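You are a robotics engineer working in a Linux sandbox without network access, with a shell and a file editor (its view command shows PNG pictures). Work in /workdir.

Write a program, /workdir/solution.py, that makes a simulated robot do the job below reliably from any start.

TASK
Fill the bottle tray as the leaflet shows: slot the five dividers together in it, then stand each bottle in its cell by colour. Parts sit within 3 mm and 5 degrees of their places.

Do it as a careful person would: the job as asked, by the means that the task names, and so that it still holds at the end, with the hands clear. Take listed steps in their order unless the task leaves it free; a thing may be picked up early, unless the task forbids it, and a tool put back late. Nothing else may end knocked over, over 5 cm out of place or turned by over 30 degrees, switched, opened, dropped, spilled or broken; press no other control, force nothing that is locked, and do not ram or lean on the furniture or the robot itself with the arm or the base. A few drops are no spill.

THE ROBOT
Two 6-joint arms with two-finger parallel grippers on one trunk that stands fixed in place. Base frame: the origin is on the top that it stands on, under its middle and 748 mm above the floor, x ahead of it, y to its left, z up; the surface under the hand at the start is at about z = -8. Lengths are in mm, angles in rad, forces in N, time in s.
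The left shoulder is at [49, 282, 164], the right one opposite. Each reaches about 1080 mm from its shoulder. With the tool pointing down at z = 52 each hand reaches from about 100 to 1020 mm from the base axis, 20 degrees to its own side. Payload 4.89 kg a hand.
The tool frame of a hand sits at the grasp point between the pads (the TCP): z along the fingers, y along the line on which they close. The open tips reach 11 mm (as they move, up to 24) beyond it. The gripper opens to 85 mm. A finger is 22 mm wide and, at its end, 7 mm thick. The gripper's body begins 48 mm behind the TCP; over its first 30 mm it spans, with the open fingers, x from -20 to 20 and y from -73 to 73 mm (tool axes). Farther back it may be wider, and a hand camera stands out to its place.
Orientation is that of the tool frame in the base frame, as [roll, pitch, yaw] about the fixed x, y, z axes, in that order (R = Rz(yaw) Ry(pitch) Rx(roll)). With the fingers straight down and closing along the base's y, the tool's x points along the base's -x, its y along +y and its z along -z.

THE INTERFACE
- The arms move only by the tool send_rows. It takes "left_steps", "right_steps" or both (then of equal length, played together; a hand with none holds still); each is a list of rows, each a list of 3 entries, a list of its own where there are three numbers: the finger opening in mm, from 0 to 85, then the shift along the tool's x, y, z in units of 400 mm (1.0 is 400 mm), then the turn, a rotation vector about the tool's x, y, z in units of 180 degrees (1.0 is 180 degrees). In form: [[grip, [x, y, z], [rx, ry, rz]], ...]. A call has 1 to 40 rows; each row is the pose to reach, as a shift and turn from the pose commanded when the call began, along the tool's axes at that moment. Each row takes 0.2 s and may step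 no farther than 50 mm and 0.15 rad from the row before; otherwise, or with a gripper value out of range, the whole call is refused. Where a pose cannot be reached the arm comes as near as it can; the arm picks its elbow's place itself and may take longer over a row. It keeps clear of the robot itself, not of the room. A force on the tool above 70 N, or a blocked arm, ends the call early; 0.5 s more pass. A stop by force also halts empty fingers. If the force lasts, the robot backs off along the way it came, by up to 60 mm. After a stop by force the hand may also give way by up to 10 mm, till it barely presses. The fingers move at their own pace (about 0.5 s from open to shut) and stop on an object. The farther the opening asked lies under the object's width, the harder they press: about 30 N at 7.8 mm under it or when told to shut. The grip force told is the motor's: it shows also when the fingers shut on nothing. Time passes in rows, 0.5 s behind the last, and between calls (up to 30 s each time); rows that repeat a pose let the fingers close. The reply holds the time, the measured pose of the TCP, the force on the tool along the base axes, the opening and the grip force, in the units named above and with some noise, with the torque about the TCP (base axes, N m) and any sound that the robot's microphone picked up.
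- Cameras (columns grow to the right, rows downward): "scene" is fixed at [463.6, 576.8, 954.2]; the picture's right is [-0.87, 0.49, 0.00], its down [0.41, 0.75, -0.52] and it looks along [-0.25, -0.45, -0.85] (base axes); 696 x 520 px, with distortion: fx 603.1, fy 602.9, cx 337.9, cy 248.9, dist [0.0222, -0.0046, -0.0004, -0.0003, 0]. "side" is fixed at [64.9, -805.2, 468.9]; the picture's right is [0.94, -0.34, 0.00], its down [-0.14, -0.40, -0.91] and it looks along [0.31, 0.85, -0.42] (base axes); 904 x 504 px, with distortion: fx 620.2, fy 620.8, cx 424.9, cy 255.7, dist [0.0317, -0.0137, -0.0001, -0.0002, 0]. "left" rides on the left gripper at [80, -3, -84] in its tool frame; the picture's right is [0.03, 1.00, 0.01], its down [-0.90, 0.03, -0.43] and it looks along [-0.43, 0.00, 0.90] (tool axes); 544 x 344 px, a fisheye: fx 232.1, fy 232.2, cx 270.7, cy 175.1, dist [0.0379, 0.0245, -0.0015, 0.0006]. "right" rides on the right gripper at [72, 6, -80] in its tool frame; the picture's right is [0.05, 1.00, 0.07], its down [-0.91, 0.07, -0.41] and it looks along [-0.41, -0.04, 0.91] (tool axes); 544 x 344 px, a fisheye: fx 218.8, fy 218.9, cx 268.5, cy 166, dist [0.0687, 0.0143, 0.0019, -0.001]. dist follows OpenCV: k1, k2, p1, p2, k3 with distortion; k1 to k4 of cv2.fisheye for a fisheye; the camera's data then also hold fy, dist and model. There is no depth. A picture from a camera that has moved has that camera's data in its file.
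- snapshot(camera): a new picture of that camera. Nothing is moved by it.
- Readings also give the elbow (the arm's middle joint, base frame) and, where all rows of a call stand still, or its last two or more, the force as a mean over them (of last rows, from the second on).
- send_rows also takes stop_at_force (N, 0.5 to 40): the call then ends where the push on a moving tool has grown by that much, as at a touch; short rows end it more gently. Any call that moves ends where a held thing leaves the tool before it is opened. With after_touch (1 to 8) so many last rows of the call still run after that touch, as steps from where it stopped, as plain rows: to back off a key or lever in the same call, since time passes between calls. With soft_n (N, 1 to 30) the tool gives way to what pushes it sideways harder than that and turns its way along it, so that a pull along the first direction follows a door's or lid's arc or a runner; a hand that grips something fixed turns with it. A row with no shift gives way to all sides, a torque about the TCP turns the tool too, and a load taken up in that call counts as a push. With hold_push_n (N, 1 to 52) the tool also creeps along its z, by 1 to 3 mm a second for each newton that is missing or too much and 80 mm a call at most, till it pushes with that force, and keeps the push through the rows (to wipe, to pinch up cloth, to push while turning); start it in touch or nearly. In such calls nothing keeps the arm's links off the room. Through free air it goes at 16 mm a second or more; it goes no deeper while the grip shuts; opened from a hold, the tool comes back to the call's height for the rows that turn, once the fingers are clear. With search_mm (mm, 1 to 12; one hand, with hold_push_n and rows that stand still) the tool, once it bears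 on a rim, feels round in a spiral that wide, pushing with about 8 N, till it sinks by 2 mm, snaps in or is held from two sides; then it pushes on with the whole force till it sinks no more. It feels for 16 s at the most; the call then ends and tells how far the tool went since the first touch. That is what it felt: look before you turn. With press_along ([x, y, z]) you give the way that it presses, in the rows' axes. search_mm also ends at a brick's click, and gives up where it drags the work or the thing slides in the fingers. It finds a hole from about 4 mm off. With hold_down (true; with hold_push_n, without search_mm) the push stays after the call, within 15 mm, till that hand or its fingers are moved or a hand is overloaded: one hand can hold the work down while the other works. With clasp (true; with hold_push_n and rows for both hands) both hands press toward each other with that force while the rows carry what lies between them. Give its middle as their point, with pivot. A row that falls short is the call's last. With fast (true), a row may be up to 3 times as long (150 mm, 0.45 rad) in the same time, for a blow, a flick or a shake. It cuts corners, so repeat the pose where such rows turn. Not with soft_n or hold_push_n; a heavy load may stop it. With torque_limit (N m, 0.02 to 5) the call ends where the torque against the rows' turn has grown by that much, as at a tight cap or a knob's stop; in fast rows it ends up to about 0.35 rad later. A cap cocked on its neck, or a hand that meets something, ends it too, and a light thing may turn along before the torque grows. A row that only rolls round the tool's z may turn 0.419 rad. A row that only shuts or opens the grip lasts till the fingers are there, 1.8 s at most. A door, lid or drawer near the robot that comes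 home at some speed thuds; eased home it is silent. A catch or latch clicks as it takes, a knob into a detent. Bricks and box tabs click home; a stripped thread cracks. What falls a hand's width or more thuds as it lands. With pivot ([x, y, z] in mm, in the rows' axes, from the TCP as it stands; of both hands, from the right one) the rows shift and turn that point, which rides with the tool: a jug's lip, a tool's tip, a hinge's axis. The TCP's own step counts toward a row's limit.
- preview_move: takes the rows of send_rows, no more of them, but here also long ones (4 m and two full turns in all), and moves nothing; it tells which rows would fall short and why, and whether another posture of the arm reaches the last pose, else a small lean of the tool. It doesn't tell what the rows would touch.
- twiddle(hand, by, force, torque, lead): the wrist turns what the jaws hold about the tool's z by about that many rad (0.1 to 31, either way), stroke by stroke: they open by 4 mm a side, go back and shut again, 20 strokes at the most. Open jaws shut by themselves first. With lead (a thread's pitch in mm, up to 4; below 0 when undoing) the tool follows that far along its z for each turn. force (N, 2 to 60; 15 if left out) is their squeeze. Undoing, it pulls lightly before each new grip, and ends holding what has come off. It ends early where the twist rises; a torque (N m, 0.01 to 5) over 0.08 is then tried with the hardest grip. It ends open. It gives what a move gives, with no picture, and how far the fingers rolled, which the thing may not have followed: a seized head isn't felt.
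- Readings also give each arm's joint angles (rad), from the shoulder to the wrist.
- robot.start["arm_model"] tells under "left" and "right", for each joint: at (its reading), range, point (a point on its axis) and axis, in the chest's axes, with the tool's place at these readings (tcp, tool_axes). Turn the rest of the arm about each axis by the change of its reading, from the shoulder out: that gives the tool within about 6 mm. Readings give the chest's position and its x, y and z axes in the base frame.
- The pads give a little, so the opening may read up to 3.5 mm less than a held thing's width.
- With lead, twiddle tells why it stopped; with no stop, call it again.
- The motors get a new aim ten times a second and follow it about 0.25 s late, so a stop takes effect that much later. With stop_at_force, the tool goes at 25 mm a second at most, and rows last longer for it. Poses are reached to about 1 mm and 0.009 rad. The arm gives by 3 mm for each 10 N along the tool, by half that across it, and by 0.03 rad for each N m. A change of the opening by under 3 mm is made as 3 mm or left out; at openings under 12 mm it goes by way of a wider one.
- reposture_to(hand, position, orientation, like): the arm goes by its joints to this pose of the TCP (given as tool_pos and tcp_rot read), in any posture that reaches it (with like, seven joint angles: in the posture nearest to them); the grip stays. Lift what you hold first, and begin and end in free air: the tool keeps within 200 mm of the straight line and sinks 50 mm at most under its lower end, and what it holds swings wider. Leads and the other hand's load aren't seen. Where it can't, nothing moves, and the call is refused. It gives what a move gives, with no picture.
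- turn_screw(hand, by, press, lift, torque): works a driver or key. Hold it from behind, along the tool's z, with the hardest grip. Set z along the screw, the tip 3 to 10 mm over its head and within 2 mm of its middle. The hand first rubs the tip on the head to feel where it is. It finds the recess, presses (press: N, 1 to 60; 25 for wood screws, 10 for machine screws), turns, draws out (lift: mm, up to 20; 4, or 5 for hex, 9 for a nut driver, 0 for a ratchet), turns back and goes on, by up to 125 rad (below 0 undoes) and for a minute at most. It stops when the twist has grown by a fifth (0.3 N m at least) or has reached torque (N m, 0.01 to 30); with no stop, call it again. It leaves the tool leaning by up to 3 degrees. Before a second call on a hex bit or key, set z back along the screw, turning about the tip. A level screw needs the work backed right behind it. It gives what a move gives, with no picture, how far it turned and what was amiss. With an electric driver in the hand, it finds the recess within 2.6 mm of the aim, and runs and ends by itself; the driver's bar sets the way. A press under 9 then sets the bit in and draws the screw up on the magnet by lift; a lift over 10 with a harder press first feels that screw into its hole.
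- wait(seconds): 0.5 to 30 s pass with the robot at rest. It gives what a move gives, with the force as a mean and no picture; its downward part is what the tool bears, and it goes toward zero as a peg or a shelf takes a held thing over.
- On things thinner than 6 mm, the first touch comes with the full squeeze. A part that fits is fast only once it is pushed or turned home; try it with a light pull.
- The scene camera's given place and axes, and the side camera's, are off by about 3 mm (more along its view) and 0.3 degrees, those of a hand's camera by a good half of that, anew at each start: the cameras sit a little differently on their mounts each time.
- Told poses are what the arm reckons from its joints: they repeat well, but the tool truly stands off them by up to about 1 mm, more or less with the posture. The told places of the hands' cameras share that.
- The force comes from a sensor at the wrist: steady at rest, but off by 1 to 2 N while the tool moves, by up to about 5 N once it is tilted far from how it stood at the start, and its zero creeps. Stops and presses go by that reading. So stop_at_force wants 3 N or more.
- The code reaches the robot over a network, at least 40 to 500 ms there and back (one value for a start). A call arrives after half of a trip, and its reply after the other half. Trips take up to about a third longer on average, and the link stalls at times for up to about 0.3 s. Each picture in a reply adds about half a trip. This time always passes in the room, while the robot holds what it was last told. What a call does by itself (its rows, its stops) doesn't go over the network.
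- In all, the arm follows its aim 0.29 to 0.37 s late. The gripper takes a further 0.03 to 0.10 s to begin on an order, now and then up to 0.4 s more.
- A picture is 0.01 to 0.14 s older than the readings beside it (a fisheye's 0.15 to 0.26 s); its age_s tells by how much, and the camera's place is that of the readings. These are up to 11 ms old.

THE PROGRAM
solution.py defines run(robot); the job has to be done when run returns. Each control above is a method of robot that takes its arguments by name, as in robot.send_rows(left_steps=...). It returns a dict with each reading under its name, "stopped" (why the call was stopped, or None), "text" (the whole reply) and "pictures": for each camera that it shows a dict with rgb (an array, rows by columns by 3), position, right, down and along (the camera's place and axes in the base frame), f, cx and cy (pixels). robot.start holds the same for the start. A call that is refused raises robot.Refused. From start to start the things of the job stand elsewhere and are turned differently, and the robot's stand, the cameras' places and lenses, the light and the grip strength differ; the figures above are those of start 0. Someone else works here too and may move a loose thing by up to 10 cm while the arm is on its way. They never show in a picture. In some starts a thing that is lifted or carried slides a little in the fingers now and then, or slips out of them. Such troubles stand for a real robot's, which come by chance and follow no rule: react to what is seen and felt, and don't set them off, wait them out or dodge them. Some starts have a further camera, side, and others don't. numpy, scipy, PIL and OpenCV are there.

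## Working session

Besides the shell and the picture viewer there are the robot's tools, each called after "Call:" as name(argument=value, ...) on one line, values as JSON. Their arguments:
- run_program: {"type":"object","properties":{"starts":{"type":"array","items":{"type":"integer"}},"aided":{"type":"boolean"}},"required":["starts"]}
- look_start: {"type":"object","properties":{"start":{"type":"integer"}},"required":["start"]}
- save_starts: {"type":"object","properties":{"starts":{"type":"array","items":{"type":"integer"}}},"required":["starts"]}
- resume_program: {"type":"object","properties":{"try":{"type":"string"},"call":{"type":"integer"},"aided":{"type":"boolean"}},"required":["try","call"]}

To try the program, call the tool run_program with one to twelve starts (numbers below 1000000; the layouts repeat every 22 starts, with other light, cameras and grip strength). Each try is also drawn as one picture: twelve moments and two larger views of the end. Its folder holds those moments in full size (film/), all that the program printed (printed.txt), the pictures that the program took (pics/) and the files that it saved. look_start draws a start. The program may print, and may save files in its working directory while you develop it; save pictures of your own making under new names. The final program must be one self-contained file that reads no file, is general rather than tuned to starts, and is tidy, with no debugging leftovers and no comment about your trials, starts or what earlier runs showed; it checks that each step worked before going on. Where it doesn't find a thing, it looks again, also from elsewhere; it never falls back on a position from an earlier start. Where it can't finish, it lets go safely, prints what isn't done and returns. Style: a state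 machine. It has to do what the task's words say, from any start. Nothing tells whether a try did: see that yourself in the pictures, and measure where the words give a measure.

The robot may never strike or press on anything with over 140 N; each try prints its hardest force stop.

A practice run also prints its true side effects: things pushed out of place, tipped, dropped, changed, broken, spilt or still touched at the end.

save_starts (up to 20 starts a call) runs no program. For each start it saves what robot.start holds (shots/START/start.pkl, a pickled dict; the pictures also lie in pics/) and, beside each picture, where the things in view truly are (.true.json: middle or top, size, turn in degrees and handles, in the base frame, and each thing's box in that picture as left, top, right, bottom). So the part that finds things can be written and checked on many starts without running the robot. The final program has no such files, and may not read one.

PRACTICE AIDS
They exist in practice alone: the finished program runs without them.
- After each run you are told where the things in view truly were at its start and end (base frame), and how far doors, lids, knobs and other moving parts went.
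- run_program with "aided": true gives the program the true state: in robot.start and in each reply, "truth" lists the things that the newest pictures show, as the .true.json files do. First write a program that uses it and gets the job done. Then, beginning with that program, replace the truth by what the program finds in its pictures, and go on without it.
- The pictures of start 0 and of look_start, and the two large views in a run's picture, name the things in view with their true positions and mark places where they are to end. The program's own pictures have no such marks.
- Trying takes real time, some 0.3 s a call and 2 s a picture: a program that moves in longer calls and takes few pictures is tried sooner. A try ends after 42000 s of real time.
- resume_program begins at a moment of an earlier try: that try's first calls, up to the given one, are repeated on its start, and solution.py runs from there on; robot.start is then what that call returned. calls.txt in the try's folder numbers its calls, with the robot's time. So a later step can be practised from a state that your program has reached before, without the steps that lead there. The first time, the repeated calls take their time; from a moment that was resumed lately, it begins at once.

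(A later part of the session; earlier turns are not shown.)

View /workdir/dev/m1.png

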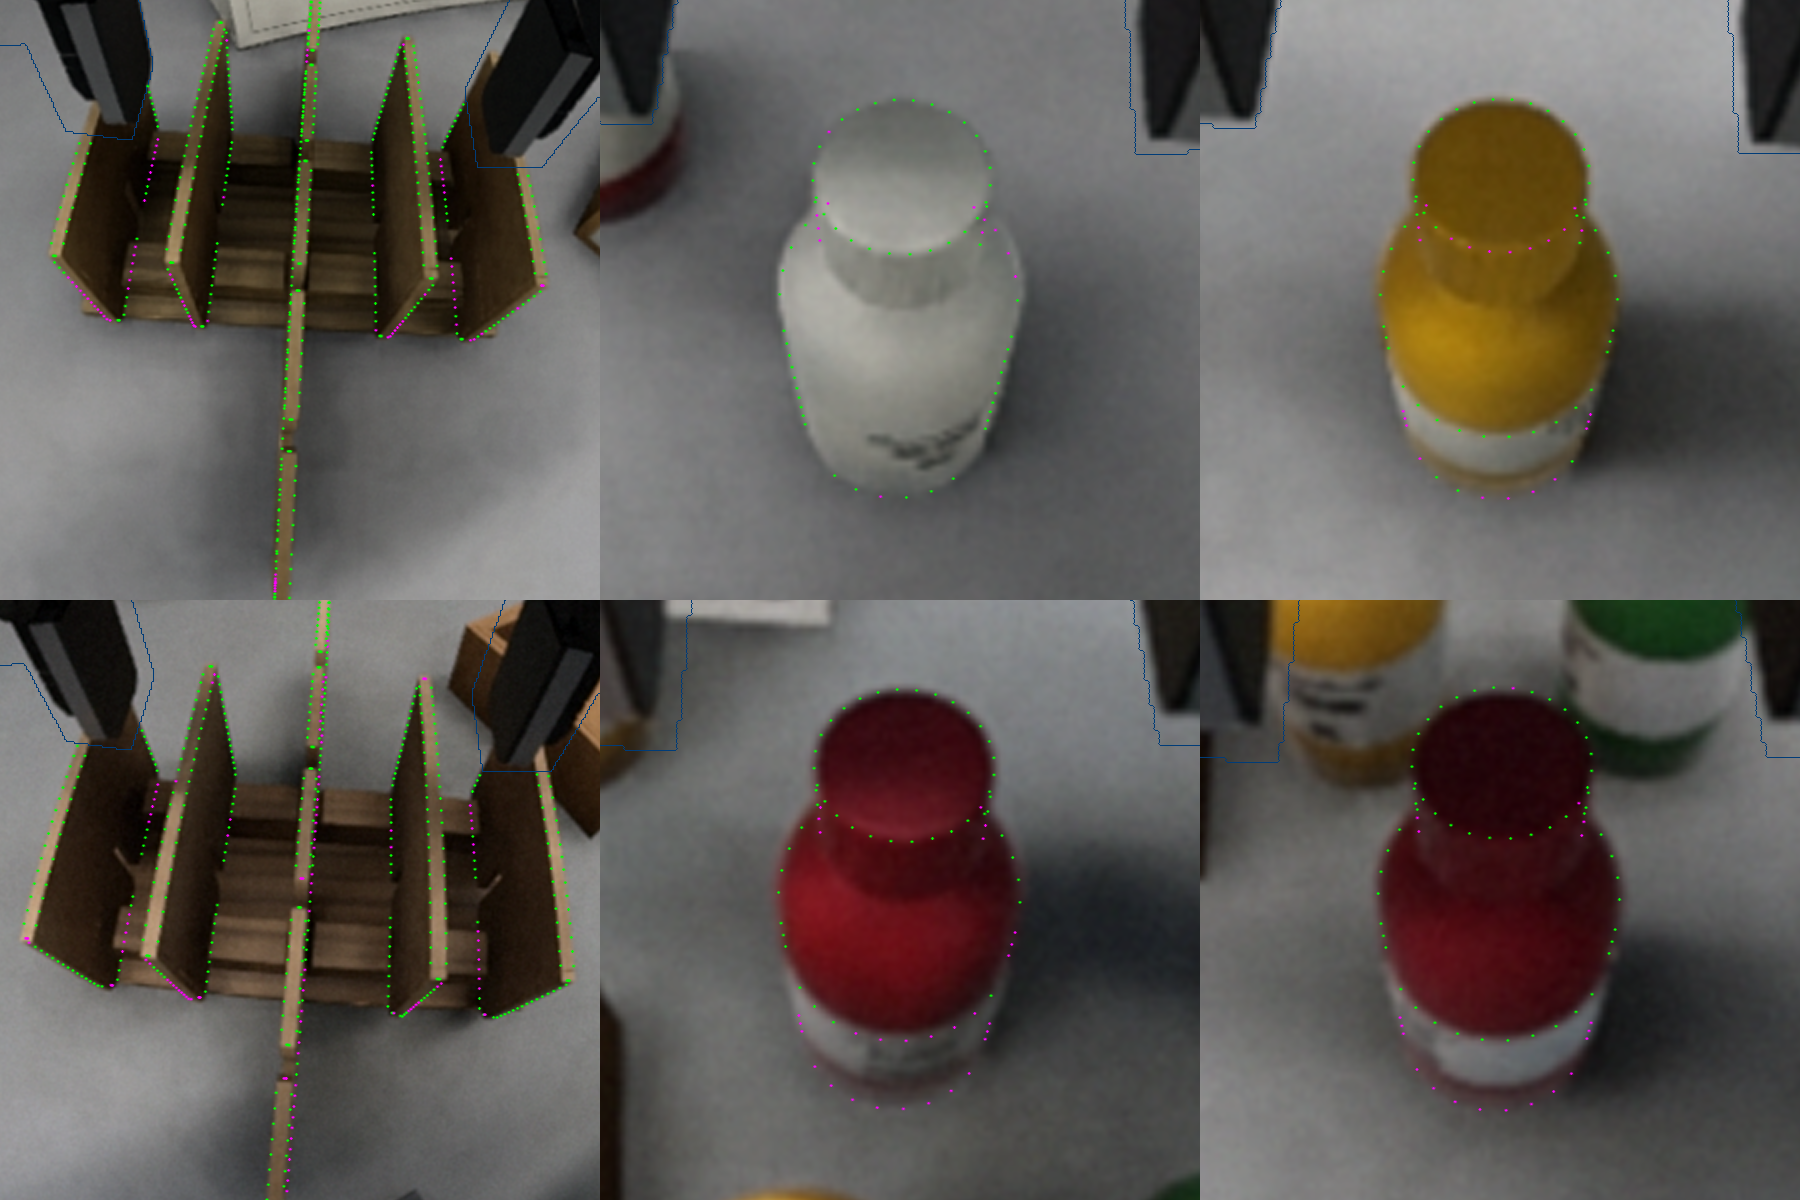

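```bash
cd /workdir && ls -la . dev dev/parts runs && cat dev/parts/00_head.py dev/parts/10_arm.py
```

```text
.:
total 52
drwxr-xr-x  7 agent agent  4096 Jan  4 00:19 .
drwxr-xr-x 22 root  root   4096 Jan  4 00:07 ..
drwxr-xr-x  3 agent agent  4096 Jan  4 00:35 dev
drwxr-xr-x  2 agent agent  4096 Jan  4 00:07 pics
drwxr-xr-x 19 agent agent  4096 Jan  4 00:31 runs
drwxr-xr-x 29 agent agent  4096 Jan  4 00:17 shots
-rw-r--r--  1 agent agent 21023 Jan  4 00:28 solution.py
drwxr-xr-x  3 agent agent  4096 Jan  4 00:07 start0

dev:
total 4328
drwxr-xr-x 3 agent agent    4096 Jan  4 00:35 .
drwxr-xr-x 7 agent agent    4096 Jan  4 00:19 ..
-rw-r--r-- 1 agent agent   37629 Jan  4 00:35 all.py
-rw-r--r-- 1 agent agent    1685 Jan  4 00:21 cam0.py
-rw-r--r-- 1 agent agent    3889 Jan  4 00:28 collect.py
-rw-r--r-- 1 agent agent    2365 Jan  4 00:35 common.py
-rw-r--r-- 1 agent agent    1843 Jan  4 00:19 lib0.py
-rw-r--r-- 1 agent agent 1906624 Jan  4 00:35 m1.png
-rw-r--r-- 1 agent agent 2436881 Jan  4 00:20 m2.png
-rw-r--r-- 1 agent agent     694 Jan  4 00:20 mont.py
drwxr-xr-x 2 agent agent    4096 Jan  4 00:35 parts
-rw-r--r-- 1 agent agent     615 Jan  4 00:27 t_ik.py
-rw-r--r-- 1 agent agent    1686 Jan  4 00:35 t_tray.py
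-rw-r--r-- 1 agent agent    1049 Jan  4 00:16 tr.py

dev/parts:
total 56
drwxr-xr-x 2 agent agent  4096 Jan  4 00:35 .
drwxr-xr-x 3 agent agent  4096 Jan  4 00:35 ..
-rw-r--r-- 1 agent agent  4698 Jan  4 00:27 00_head.py
-rw-r--r-- 1 agent agent  5128 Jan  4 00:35 10_arm.py
-rw-r--r-- 1 agent agent  7320 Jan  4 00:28 20_plan.py
-rw-r--r-- 1 agent agent  6779 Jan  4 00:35 30_view.py
-rw-r--r-- 1 agent agent 13704 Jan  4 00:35 40_fit.py

runs:
total 76
drwxr-xr-x 19 agent agent 4096 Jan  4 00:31 .
drwxr-xr-x  7 agent agent 4096 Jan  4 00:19 ..
drwxr-xr-x  3 agent agent 4096 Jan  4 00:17 003_start8
drwxr-xr-x  4 agent agent 4096 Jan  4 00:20 004_start0
drwxr-xr-x  4 agent agent 4096 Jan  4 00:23 005_start13
drwxr-xr-x  4 agent agent 4096 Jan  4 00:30 006_start1
drwxr-xr-x  4 agent agent 4096 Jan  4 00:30 006_start2
drwxr-xr-x  4 agent agent 4096 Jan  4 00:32 007_start10
drwxr-xr-x  4 agent agent 4096 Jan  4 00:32 007_start11
drwxr-xr-x  4 agent agent 4096 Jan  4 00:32 007_start16
drwxr-xr-x  4 agent agent 4096 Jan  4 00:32 007_start18
drwxr-xr-x  4 agent agent 4096 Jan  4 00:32 007_start21
drwxr-xr-x  4 agent agent 4096 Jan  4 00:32 007_start3
drwxr-xr-x  4 agent agent 4096 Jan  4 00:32 007_start4
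drwxr-xr-x  4 agent agent 4096 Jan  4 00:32 007_start41
drwxr-xr-x  4 agent agent 4096 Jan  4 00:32 007_start5
drwxr-xr-x  4 agent agent 4096 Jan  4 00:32 007_start6
drwxr-xr-x  4 agent agent 4096 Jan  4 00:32 007_start7
drwxr-xr-x  4 agent agent 4096 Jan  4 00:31 007_start9
"""Fill the bottle tray: the long divider, the four short ones, then the bottles by colour.

The things are found by fitting their known shapes to the edges in the pictures. A state
machine (Job) takes one part after the other from where it is to its place, and looks or
feels after every step. Lengths are in mm, angles in rad, forces in N. A pose is a 4 x 4
matrix; a part's own frame lies in the middle of its foot, x along its length and z up.
"""
import itertools

import cv2
import numpy as np
from scipy import ndimage
from scipy.spatial.transform import Rotation

HANDS = ("left", "right")
X, Y, Z = np.eye(3)

TRAY_HALF = np.array([127.0, 55.0])
TRAY_INNER = np.array([118.0, 47.0])
TRAY_HEIGHT = 46.0
TRAY_FLOOR = 4.0
GROOVES = (-72.0, -24.0, 24.0, 72.0)
GROOVE_MOUTH = 4.5
CELL_COLUMNS = (-96.0, -48.0, 0.0, 48.0, 96.0)
CELL_ROWS = (24.3, -24.3)
COLOURS = ("red", "yellow", "green", "blue", "white")

SIZES = {"tray": (254.0, 110.0, 46.0), "long": (244.0, 4.0, 54.0), "short": (100.0, 4.0, 70.0),
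         "bottle": (40.0, 40.0, 104.0), "leaflet": (420.0, 2.0, 297.0)}
SLOT_DEPTH = 28.0
RACK_FLOOR = 8.0
RACK_PITCH = 36.0
BOTTLE_HEIGHT = 104.0
BOTTLE_RADIUS = 20.0
CAP_RADIUS = 12.0
LEAFLET_LEAN = 0.49


# ---------------------------------------------------------------------------- geometry

def unit(v):
    return v / (np.linalg.norm(v, axis=-1, keepdims=True) + 1e-12)


def dot(a, b):
    return np.sum(a * b, axis=-1)


def wrap(angle):
    return (angle + np.pi) % (2 * np.pi) - np.pi


def pose(shift=(0, 0, 0), turn=(0, 0, 0)):
    """The pose with this origin and this rotation vector."""
    T = np.eye(4)
    T[:3, :3] = Rotation.from_rotvec(turn).as_matrix()
    T[:3, 3] = shift
    return T


def inverse(T):
    return np.linalg.inv(T)


def apply(T, points):
    return np.asarray(points, float) @ T[:3, :3].T + T[:3, 3]


def raised(T, by):
    return pose(Z * by) @ T


def turn_of(T):
    return Rotation.from_matrix(T[..., :3, :3]).as_rotvec()


def yaw_of(T):
    return np.arctan2(T[1, 0], T[0, 0])


def angle_between(a, b):
    return np.arccos(np.clip(dot(unit(a), unit(b)), -1, 1))


def tool_down(point, yaw, lean=0.0):
    """Fingers down at a point, the camera on the side that yaw names; lean raises the camera."""
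    return pose(point, Z * yaw) @ pose(turn=X * np.pi) @ pose(turn=Y * lean)


def chain(a, b, radius, count):
    """Balls (x, y, z, radius) from a to b; a and b may be stacks of points."""
    a, b = np.broadcast_arrays(np.asarray(a, float), np.asarray(b, float))
    centres = a[..., None, :] + np.linspace(0, 1, count)[:, None] * (b - a)[..., None, :]
    return np.concatenate([centres, np.full(centres.shape[:-1] + (1,), float(radius))], -1)


def carried(poses, balls):
    """Balls given in a frame, at one pose of that frame or at a stack of them."""
    centres = balls[:, :3] @ np.swapaxes(poses[..., :3, :3], -1, -2) + poses[..., None, :3, 3]
    return np.concatenate([centres, np.broadcast_to(balls[:, 3:], centres.shape[:-1] + (1,))], -1)


def gap_to_balls(moving, fixed):
    """Least gap between each set in a stack of balls and the other balls."""
    apart = np.linalg.norm(moving[..., :, None, :3] - fixed[..., None, :, :3], axis=-1)
    return (apart - moving[..., :, None, 3] - fixed[..., None, :, 3]).min(axis=(-1, -2))


def gap_to_box(moving, box):
    frame, half = box
    beyond = np.abs((moving[..., :3] - frame[:3, 3]) @ frame[:3, :3]) - half
    apart = np.linalg.norm(np.maximum(beyond, 0), axis=-1) + np.minimum(beyond.max(-1), 0)
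    return (apart - moving[..., 3]).min(-1)


class Thing:
    """A thing on the table: its kind, its pose and, for a bottle, its colour."""

    def __init__(self, kind, at, colour=None):
        self.kind, self.at, self.colour = kind, at, colour
        self.size = np.array(SIZES[kind])

    @property
    def middle(self):
        return apply(self.at, Z * self.size[2] / 2)

    @property
    def top(self):
        return apply(self.at, Z * self.size[2])

    @property
    def tilt(self):
        return angle_between(self.at[:3, 2], Z)

    def box(self):
        return self.at @ pose(Z * self.size[2] / 2), self.size / 2

    def balls(self):
        """Balls that fill a bottle, or line a divider's lower edge and ends."""
        if self.kind == "bottle":
            own = np.vstack([chain(Z * 16, Z * 64, 21, 4), chain(Z * 88, Z * 93, 13, 2)])
        else:
            end, up = X * (self.size[0] / 2 - 2), Z * (self.size[2] - 2)
            own = np.vstack([chain(Z * 3 - end, Z * 3 + end, 4, int(self.size[0] / 12)),
                             chain(end + Z * 15, end + up, 4, 4), chain(Z * 15 - end, up - end, 4, 4)])
        return carried(self.at, own)


# ---------------------------------------------------------------------------- the arms

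UPPER_ARM, FOREARM, WRIST_LINK, TOOL_LENGTH = 425.0, 392.0, 100.0, 242.0
SHOULDER_OFFSET, WRIST_OFFSET = 138.0, 134.0
FINGER_REACH = 24.0
MAST = np.vstack([chain((0, 0, 20), (0, 0, 50), 46, 2), chain((20, 0, 92), (-90, 0, 92), 38, 4),
                  chain((0, 0, 120), (-170, 0, 820), 24, 22)])


def tip_reach(opening):
    """How far the fingertips stand out beyond the TCP."""
    return np.interp(opening, (0, 25, 45, 55, 70, 85), (FINGER_REACH, 23.7, 22.0, 20.3, 16.6, 11.0))


def tool_balls(opening):
    """The gripper with its camera, in the tool frame."""
    balls = [chain((0, 0, -95), (0, 0, -215), 41, 4), [(-42, 0, -102, 28), (88, 0, -98, 27), (58, 0, -112, 14)]]
    tip = tip_reach(opening)
    for side in (-1, 1):
        pad = side * (opening / 2 + 7)
        balls += [chain((x, pad, tip - 8), (x, pad, tip - 34), 8, 3) for x in (-4, 4)]
        balls.append(chain((0, side * (opening / 2 + 14), tip - 53), (0, side * 52, -72), 17, 4))
        balls.append([(0, side * 25, -68, 23), (0, side * 52, -88, 21)])
    return np.vstack(balls)


class Arm:
    """Kinematics of one arm, elbow up; the left arm is the right one's mirror image."""

    def __init__(self, hand, start):
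        model = start["arm_model"][hand]
        self.hand = hand
        self.base = np.array(model["point"][0]) + np.array(start["chest position"])
        self.side = 1.0 if hand == "right" else -1.0
        self.limits = np.delete(np.array(model["range"]), 2, axis=0)

    def wrist_frame(self, points, pointing):
        """Wrist centres, the arm's forward and sideways axes, and the wrist link's direction."""
        wrist = points - TOOL_LENGTH * pointing
        flat = (wrist - self.base)[:, :2]
        offset = np.arcsin(np.minimum(WRIST_OFFSET / (np.linalg.norm(flat, axis=1) + 1e-9), 1))
        heading = np.arctan2(flat[:, 1], flat[:, 0]) - self.side * offset
        forward = np.stack([np.cos(heading), np.sin(heading), 0 * heading], -1)
        across = np.cross(Z, forward)
        return wrist, forward, self.side * across, unit(np.cross(pointing, across))

    def solve(self, poses):
        """Joint angles, whether they can be had, and the links' balls for a stack of poses."""
        pointing, tool_x = poses[:, :3, 2], poses[:, :3, 0]
        wrist, forward, inward, link = self.wrist_frame(poses[:, :3, 3], pointing)
        end = wrist - WRIST_LINK * link - self.base
        out, up = dot(end, forward), end[:, 2]
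        bend = (out ** 2 + up ** 2 - UPPER_ARM ** 2 - FOREARM ** 2) / (2 * UPPER_ARM * FOREARM)
        elbow = np.arccos(np.clip(bend, -1, 1))
        lift = np.arctan2(out, up) - np.arctan2(FOREARM * np.sin(elbow), UPPER_ARM + FOREARM * np.cos(elbow))
        joints = np.stack([
            self.side * np.arctan2(forward[:, 1], forward[:, 0]), lift, elbow,
            lift + elbow + np.arctan2(link[:, 2], dot(link, forward)),
            np.arccos(np.clip(dot(pointing, inward), -1, 1)),
            self.side * np.arctan2(-dot(tool_x, np.cross(pointing, link)), -dot(tool_x, link))], -1)
        possible = ((joints > self.limits[:, 0] + 0.06) & (joints < self.limits[:, 1] - 0.06)).all(1)
        possible &= (elbow > 0.22) & (dot(wrist - self.base, forward) > 90) & (np.sin(joints[:, 4]) > 0.3)

        joint = self.base + UPPER_ARM * (np.sin(lift)[:, None] * forward + np.cos(lift)[:, None] * Z)
        fore = self.base + out[:, None] * forward + up[:, None] * Z
        upper = np.concatenate([
            chain(self.base - Z * 120 + 0 * inward, self.base + Z * 15, 63, 4),
            chain(self.base + 90 * inward, self.base + SHOULDER_OFFSET * inward, 88, 3),
            chain(self.base + SHOULDER_OFFSET * inward, joint + SHOULDER_OFFSET * inward, 52, 10)], 1)
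        middle = np.concatenate([chain(joint + 20 * inward, joint + 150 * inward, 60, 4),
                                 chain(joint + 7 * inward, fore + 7 * inward, 42, 10)], 1)
        lower = np.concatenate([chain(fore - 12 * inward, fore + WRIST_OFFSET * inward, 43, 4),
                                chain(wrist - 115 * link, wrist, 43, 4),
                                chain(wrist - 22 * pointing, wrist, 43, 1)], 1)
        return joints, possible, (upper, middle, lower)

    def balls(self, at, opening):
        return np.vstack([part[0] for part in self.solve(at[None])[2]] + [carried(at, tool_balls(opening))])

    def poses_along(self, points, first, last, share):
        """Poses at the points that turn from the first to the last within the wrist's range."""
        pointing = unit(first[:3, 2] + share[:, None] * (last[:3, 2] - first[:3, 2]))
        rolls = self.side * self.solve(np.stack([first, last]))[0][:, 5]
        roll = (rolls[0] + share * (rolls[1] - rolls[0]))[:, None]
        link = self.wrist_frame(points, pointing)[3]
        tool_x = -link * np.cos(roll) - np.cross(pointing, link) * np.sin(roll)
        poses = np.tile(np.eye(4), (len(points), 1, 1))
        poses[:, :3] = np.stack([tool_x, np.cross(pointing, tool_x), pointing, points], -1)
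        return poses
```

```bash
cd /workdir && cat dev/parts/20_plan.py dev/parts/30_view.py
```

```text
# ---------------------------------------------------------------------------- free ways

ROW_SHIFT, ROW_TURN = 42.0, 0.135
ROBOT_MARGIN = 8.0


class Space:
    """What one arm has to keep clear of, with its opening and its load (balls, tool frame)."""

    def __init__(self, arm, opening, table, things, robot_balls, load=None):
        self.arm, self.table, self.robot_balls = arm, table, np.vstack([MAST] + robot_balls)
        self.tool = tool_balls(opening) if load is None else np.vstack([tool_balls(opening), load])
        self.boxes = [box for thing in things if thing.kind != "bottle" for box in self.boxes_of(thing)]
        self.bottles = [thing.balls() for thing in things if thing.kind == "bottle"]

    @staticmethod
    def boxes_of(thing):
        """A thing's box; the leaflet also has its prop, and behind that the wall."""
        if thing.kind != "leaflet":
            return [thing.box()]
        foot = pose(thing.at[:3, 3], Z * yaw_of(thing.at))
        rear = apply(foot, [(-210, 200, 0), (210, 200, 0)])[:, 0].max()
        return [thing.box(), (foot @ pose((0, 135, 55)), np.array([205.0, 70, 55])),
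                (foot @ pose((0, 165, 110)), np.array([205.0, 40, 110])),
                (pose((rear + 160, 0, 0)), np.array([100.0, 3000, 3000]))]

    def gaps(self, poses):
        """The least gap to anything at each pose; far below zero where the arm can't get there."""
        _, possible, (upper, middle, lower) = self.arm.solve(poses)
        result = np.full(len(poses), -999.0)
        if possible.any():
            upper, middle, lower = upper[possible], middle[possible], lower[possible]
            tool = carried(poses[possible], self.tool)
            hand = np.concatenate([lower, tool], 1)
            moving = np.concatenate([upper[:, 4:], middle, hand], 1)
            gaps = [gap_to_balls(hand, upper) - ROBOT_MARGIN, gap_to_balls(tool, middle),
                    gap_to_balls(moving, self.robot_balls) - ROBOT_MARGIN,
                    (moving[..., 2] - moving[..., 3]).min(1) - self.table]
            gaps += [gap_to_box(moving, box) for box in self.boxes]
            gaps += [gap_to_balls(moving, balls) for balls in self.bottles]
            result[possible] = np.min(gaps, 0)
        return result

    def gap(self, at):
        return self.gaps(at[None])[0]

    def ground_tracks(self, a, b):
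        """Ways from a to b as seen from above: straight, round the arm's base, and bowed."""
        share = np.linspace(0, 1, 41)[:, None]
        centre = self.arm.base[:2]
        straight = a + share * (b - a)
        polar = np.array([(np.hypot(*p), np.arctan2(p[1], p[0])) for p in (a - centre, b - centre)])
        radius, angle = (polar[0] + share * (polar[1] - polar[0])).T
        outward = np.stack([np.cos(angle), np.sin(angle)], -1)
        bow = np.sin(np.pi * share)
        aside = unit(np.array([a[1] - b[1], b[0] - a[0]]))
        return ([straight] + [centre + (radius[:, None] + by * bow) * outward for by in (0, 80)]
                + [straight + by * bow * aside for by in (70, -70, 160, -160)])

    def way_over(self, first, last, track, height):
        """Up to the height, along the track while turning, and down: poses one row apart."""
        length = np.linalg.norm(np.diff(track, axis=0), axis=1).sum()
        joints = self.arm.solve(np.stack([first, last]))[0]
        turn = abs(np.diff(joints[:, 5] - joints[:, 0])[0]) + angle_between(first[:3, 2], last[:3, 2])
        share = np.linspace(0, 1, int(max(length / ROW_SHIFT, turn / ROW_TURN)) + 2)
        along = [np.interp(share, np.linspace(0, 1, len(track)), track[:, k]) for k in (0, 1)]
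        level = self.arm.poses_along(np.stack(along + [0 * share + height], -1), first, last, share)
        return np.array(line(first, level[0]) + list(level[1:]) + line(level[-1], last))

    def route(self, first, last, lowest=-np.inf):
        """The shortest free way between two poses that travels no lower than asked, or None."""
        low = max(first[2, 3], last[2, 3], lowest)
        heights = [low] + [h for h in self.table + np.array([160, 200, 250, 320, 400, 470]) if h > low + 15]
        ways = [self.way_over(first, last, track, height)
                for height in heights for track in self.ground_tracks(first[:2, 3], last[:2, 3])]
        ends = self.gaps(np.stack([first, last]))
        best, best_spare = None, -9.0
        for way in sorted(ways, key=len):
            away = [np.linalg.norm(way[:, :3, 3] - end[:3, 3], axis=1) for end in (first, last)]
            wanted = np.minimum(12.0, np.minimum(ends[0] - 2 + 0.05 * away[0], ends[1] - 2 + 0.05 * away[1]))
            if ends[0] < -900:
                wanted = np.where(away[0] < 60, wanted, min(12.0, ends[1] - 2))
            spare = (self.gaps(way) - wanted).min()
            if spare >= 0:
                return way
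            if spare > best_spare and wanted.min() + spare > 1:
                best, best_spare = way, spare
        return best


def line(first, last, shift=ROW_SHIFT, turn=ROW_TURN):
    """Poses on the straight way from the first (left out) to the last."""
    step = inverse(first) @ last
    move, twist = step[:3, 3], turn_of(step)
    count = max(1, int(np.ceil(max(np.linalg.norm(move) / shift, np.linalg.norm(twist) / turn) - 1e-6)))
    return [first @ pose(move * k / count, twist * k / count) for k in range(1, count + 1)]


class Driver:
    """Talks to the robot in base-frame poses and keeps its newest readings."""

    def __init__(self, robot):
        self.robot = robot
        self.reading = dict(robot.start)
        self.aim = {hand: self.at(hand) for hand in HANDS}
        self.opening = {hand: min(85.0, self.width(hand)) for hand in HANDS}

    def at(self, hand):
        T = pose(self.reading[hand + "_tool_pos"])
        T[:3, :3] = Rotation.from_euler("xyz", self.reading[hand + "_tcp_rot"]).as_matrix()
        return T

    def width(self, hand):
        return self.reading[hand + "_grip_width"]

    def force(self, hand):
        return np.array(self.reading[hand + "_wrist_force"])

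    def rows(self, hand, poses):
        steps = inverse(self.aim[hand]) @ np.array(poses)
        return {hand + "_steps": [[float(self.opening[hand]), (step[:3, 3] / 400).tolist(), (twist / np.pi).tolist()]
                                  for step, twist in zip(steps, turn_of(steps))]}

    def follow(self, hand, way, **options):
        """Moves the hand through the poses; returns why it stopped early, or None."""
        poses = []
        for target in way:
            poses += line(poses[-1] if poses else self.aim[hand], target, 49.0, 0.148)
        for first in range(0, len(poses), 40):
            part = poses[first:first + 40]
            reply = self.robot.send_rows(**self.rows(hand, part), **options)
            self.reading.update(reply)
            stop = reply["stopped"] or ("out of reach" if "out of reach" in reply["text"] else None)
            self.aim[hand] = self.at(hand) if stop else part[-1]
            if stop:
                return stop
        return None

    def grip(self, hand, opening):
        self.opening[hand] = opening
        self.follow(hand, [self.aim[hand]])
        return self.width(hand)

    def picture(self, camera):
        return self.robot.snapshot(camera=camera)["pictures"][camera]


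# ---------------------------------------------------------------------------- pictures

HUES = {"red": (0, 14, 0.5), "yellow": (46, 11, 0.72), "green": (135, 35, 0.35), "blue": (215, 25, 0.55),
        "card": (32, 19, 0.24)}


def likeness(rgb, colour):
    """How far, from 0 to 1, balanced pixels look like a bottle's colour or like card."""
    hsv = cv2.cvtColor(np.ascontiguousarray(rgb, np.float32).reshape(-1, 1, 3), cv2.COLOR_RGB2HSV)
    hue, saturation, value = np.moveaxis(hsv.reshape(rgb.shape), -1, 0)
    if colour == "white":
        return np.clip((0.25 - saturation) / 0.08, 0, 1) * np.clip((value - 0.25) / 0.15, 0, 1)
    middle, spread, least = HUES[colour]
    off = np.abs((hue - middle + 180) % 360 - 180)
    return (np.clip((spread - off) / 4 + 0.5, 0, 1) * np.clip((saturation - least) / 0.1 + 0.5, 0, 1)
            * np.clip((value - 0.06) / 0.06, 0, 1))


def gripper_outline(opening):
    """Convex pieces that cover the gripper, as clouds of points in the tool frame."""
    tip, pad = tip_reach(opening), opening / 2
    sections = [(11.5, [(pad, tip), (pad + 14, tip - 3), (pad + 14, tip - 40), (pad, tip - 40)]),
                (20, [(pad, tip - 38), (pad + 14, tip - 38), (22, -90), (5, -90)]),
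                (15, [(pad + 5, tip - 36), (pad + 29, tip - 42), (72, -75), (20, -90)]),
                (20, [(0, -46), (30, -46), (45, -90), (0, -90)])]
    pieces = []
    for side, (half, corners) in itertools.product((-1, 1), sections):
        points = np.array([(x, side * y, z) for x in (-half, half) for y, z in corners])
        pieces.append(((points[:, None] + points[None]) / 2).reshape(-1, 3))
    return pieces


class View:
    """A picture with its camera, balanced so that the table reads about 1 in every channel."""

    def __init__(self, picture, table, arm_balls, hand=None, tool=None, opening=None, mount=None):
        self.lens, self.hand, self.tool, self.arm_balls = picture, hand, tool, arm_balls
        self.told = pose(picture["position"])
        axes = np.array([picture["right"], picture["down"], picture["along"]]).T
        self.told[:3, :3] = Rotation.from_matrix(axes).as_matrix()
        self.mount = np.zeros(6) if mount is None else mount
        self.rgb = picture["rgb"].astype(np.float32)
        height, width = self.rgb.shape[:2]
        self.usable = np.zeros((height, width), bool)
        self.usable[3:-3, 3:-3] = True
        self.gripper = np.zeros((height, width), np.uint8)
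        if hand:
            rows, columns = np.indices((height, width))
            self.usable &= np.hypot(columns - picture["cx"], rows - picture["cy"]) < 0.475 * width
            for piece in gripper_outline(opening):
                hull = cv2.convexHull(self.project(apply(tool, piece)).round().astype(np.int32))
                cv2.fillConvexPoly(self.gripper, hull, 1)
            self.gripper = cv2.dilate(self.gripper, np.ones((5, 5), np.uint8))
        self.rgb /= self.table_colour(table)

    @property
    def frame(self):
        """The camera's pose: the told one, put right by what is known of its mount's error."""
        return self.told @ pose(self.mount[:3], self.mount[3:])

    def project(self, points):
        frame, lens = self.frame, self.lens
        x, y, z = np.moveaxis((points - frame[:3, 3]) @ frame[:3, :3], -1, 0)
        k = np.append(lens.get("dist", []), np.zeros(5))
        if lens.get("model") == "fisheye":
            radius = np.hypot(x, y) + 1e-9
            angle = np.minimum(np.arctan2(radius, z), 1.7)
            scale = angle * np.polyval([k[3], k[2], k[1], k[0], 1], angle ** 2) / radius
            u, v = x * scale, y * scale
        else:
            depth = np.maximum(z, 0.7 * np.hypot(x, y) + 1e-6)
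            x, y = x / depth, y / depth
            square = x * x + y * y
            scale = np.polyval([k[4], k[1], k[0], 1], square)
            u = x * scale + 2 * k[2] * x * y + k[3] * (square + 2 * x * x)
            v = y * scale + 2 * k[3] * x * y + k[2] * (square + 2 * y * y)
        return np.stack([lens["f"] * u + lens["cx"], lens.get("fy", lens["f"]) * v + lens["cy"]], -1)

    @staticmethod
    def sample(image, pixels):
        """An image's values at a two-dimensional array of pixel positions."""
        pixels = pixels.astype(np.float32)
        return cv2.remap(image, pixels[..., 0], pixels[..., 1], cv2.INTER_LINEAR, borderMode=cv2.BORDER_REPLICATE)

    def shows(self, points):
        """Which points lie in the picture and not behind the camera's own gripper."""
        pixels = self.project(points).round().astype(int)
        columns = np.clip(pixels[..., 0], 0, self.usable.shape[1] - 1)
        rows = np.clip(pixels[..., 1], 0, self.usable.shape[0] - 1)
        shown = self.usable[rows, columns]
        if self.hand:
            shown &= (self.gripper[rows, columns] == 0) | ((points - self.tool[:3, 3]) @ self.tool[:3, 0] > 11)
        return shown

    def sees(self, points, boxes=(), balls=()):
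        """Which points the picture shows with no arm, box or ball in front of them."""
        eye = self.frame[:3, 3]
        seen = self.shows(points)
        lengths = np.linalg.norm(points - eye, axis=1)
        every = np.vstack([self.arm_balls] + list(balls))
        along = unit(points - eye) @ (every[:, :3] - eye).T
        aside = dot(every[:, :3] - eye, every[:, :3] - eye) - along ** 2
        seen &= ~((aside < every[:, 3] ** 2) & (along > 0) & (along < lengths[:, None])).any(1)
        for frame, half in boxes:
            origin = (eye - frame[:3, 3]) @ frame[:3, :3]
            rays = (points - eye) @ frame[:3, :3] + 1e-9
            ends = np.stack([(-half - origin) / rays, (half - origin) / rays])
            enter, leave = ends.min(0).max(1), np.minimum(ends.max(0).min(1), 1)
            seen &= (leave - np.maximum(enter, 0)) * lengths < 0.3
        return seen

    def table_colour(self, table):
        eye, along = self.told[:3, 3], self.told[:3, 2]
        centre = eye if self.hand else eye + along * (table - eye[2]) / min(along[2], -0.2)
        xs, ys = np.meshgrid(np.arange(80, 520, 20), centre[1] + np.arange(-260, 261, 20))
        points = np.stack([xs.ravel(), ys.ravel(), np.full(xs.size, table)], -1)
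        points = points[self.sees(points)]
        smooth = cv2.blur(self.rgb, (5, 5))
        colours = self.sample(smooth, self.project(points)[None])[0] if len(points) > 30 else smooth[self.usable][::50]
        colours = colours[colours.sum(1) >= 0.6 * np.median(colours.sum(1))] + 1
        tints = np.log(colours[:, ::2] / colours[:, 1:2])
        alike = np.linalg.norm(tints[:, None] - tints[None], axis=-1) < 0.05
        votes = alike.sum(1) / (1 + (np.linalg.norm(tints, axis=1) / 0.25) ** 4)
        return np.median(colours[alike[np.argmax(votes)]], axis=0)
```

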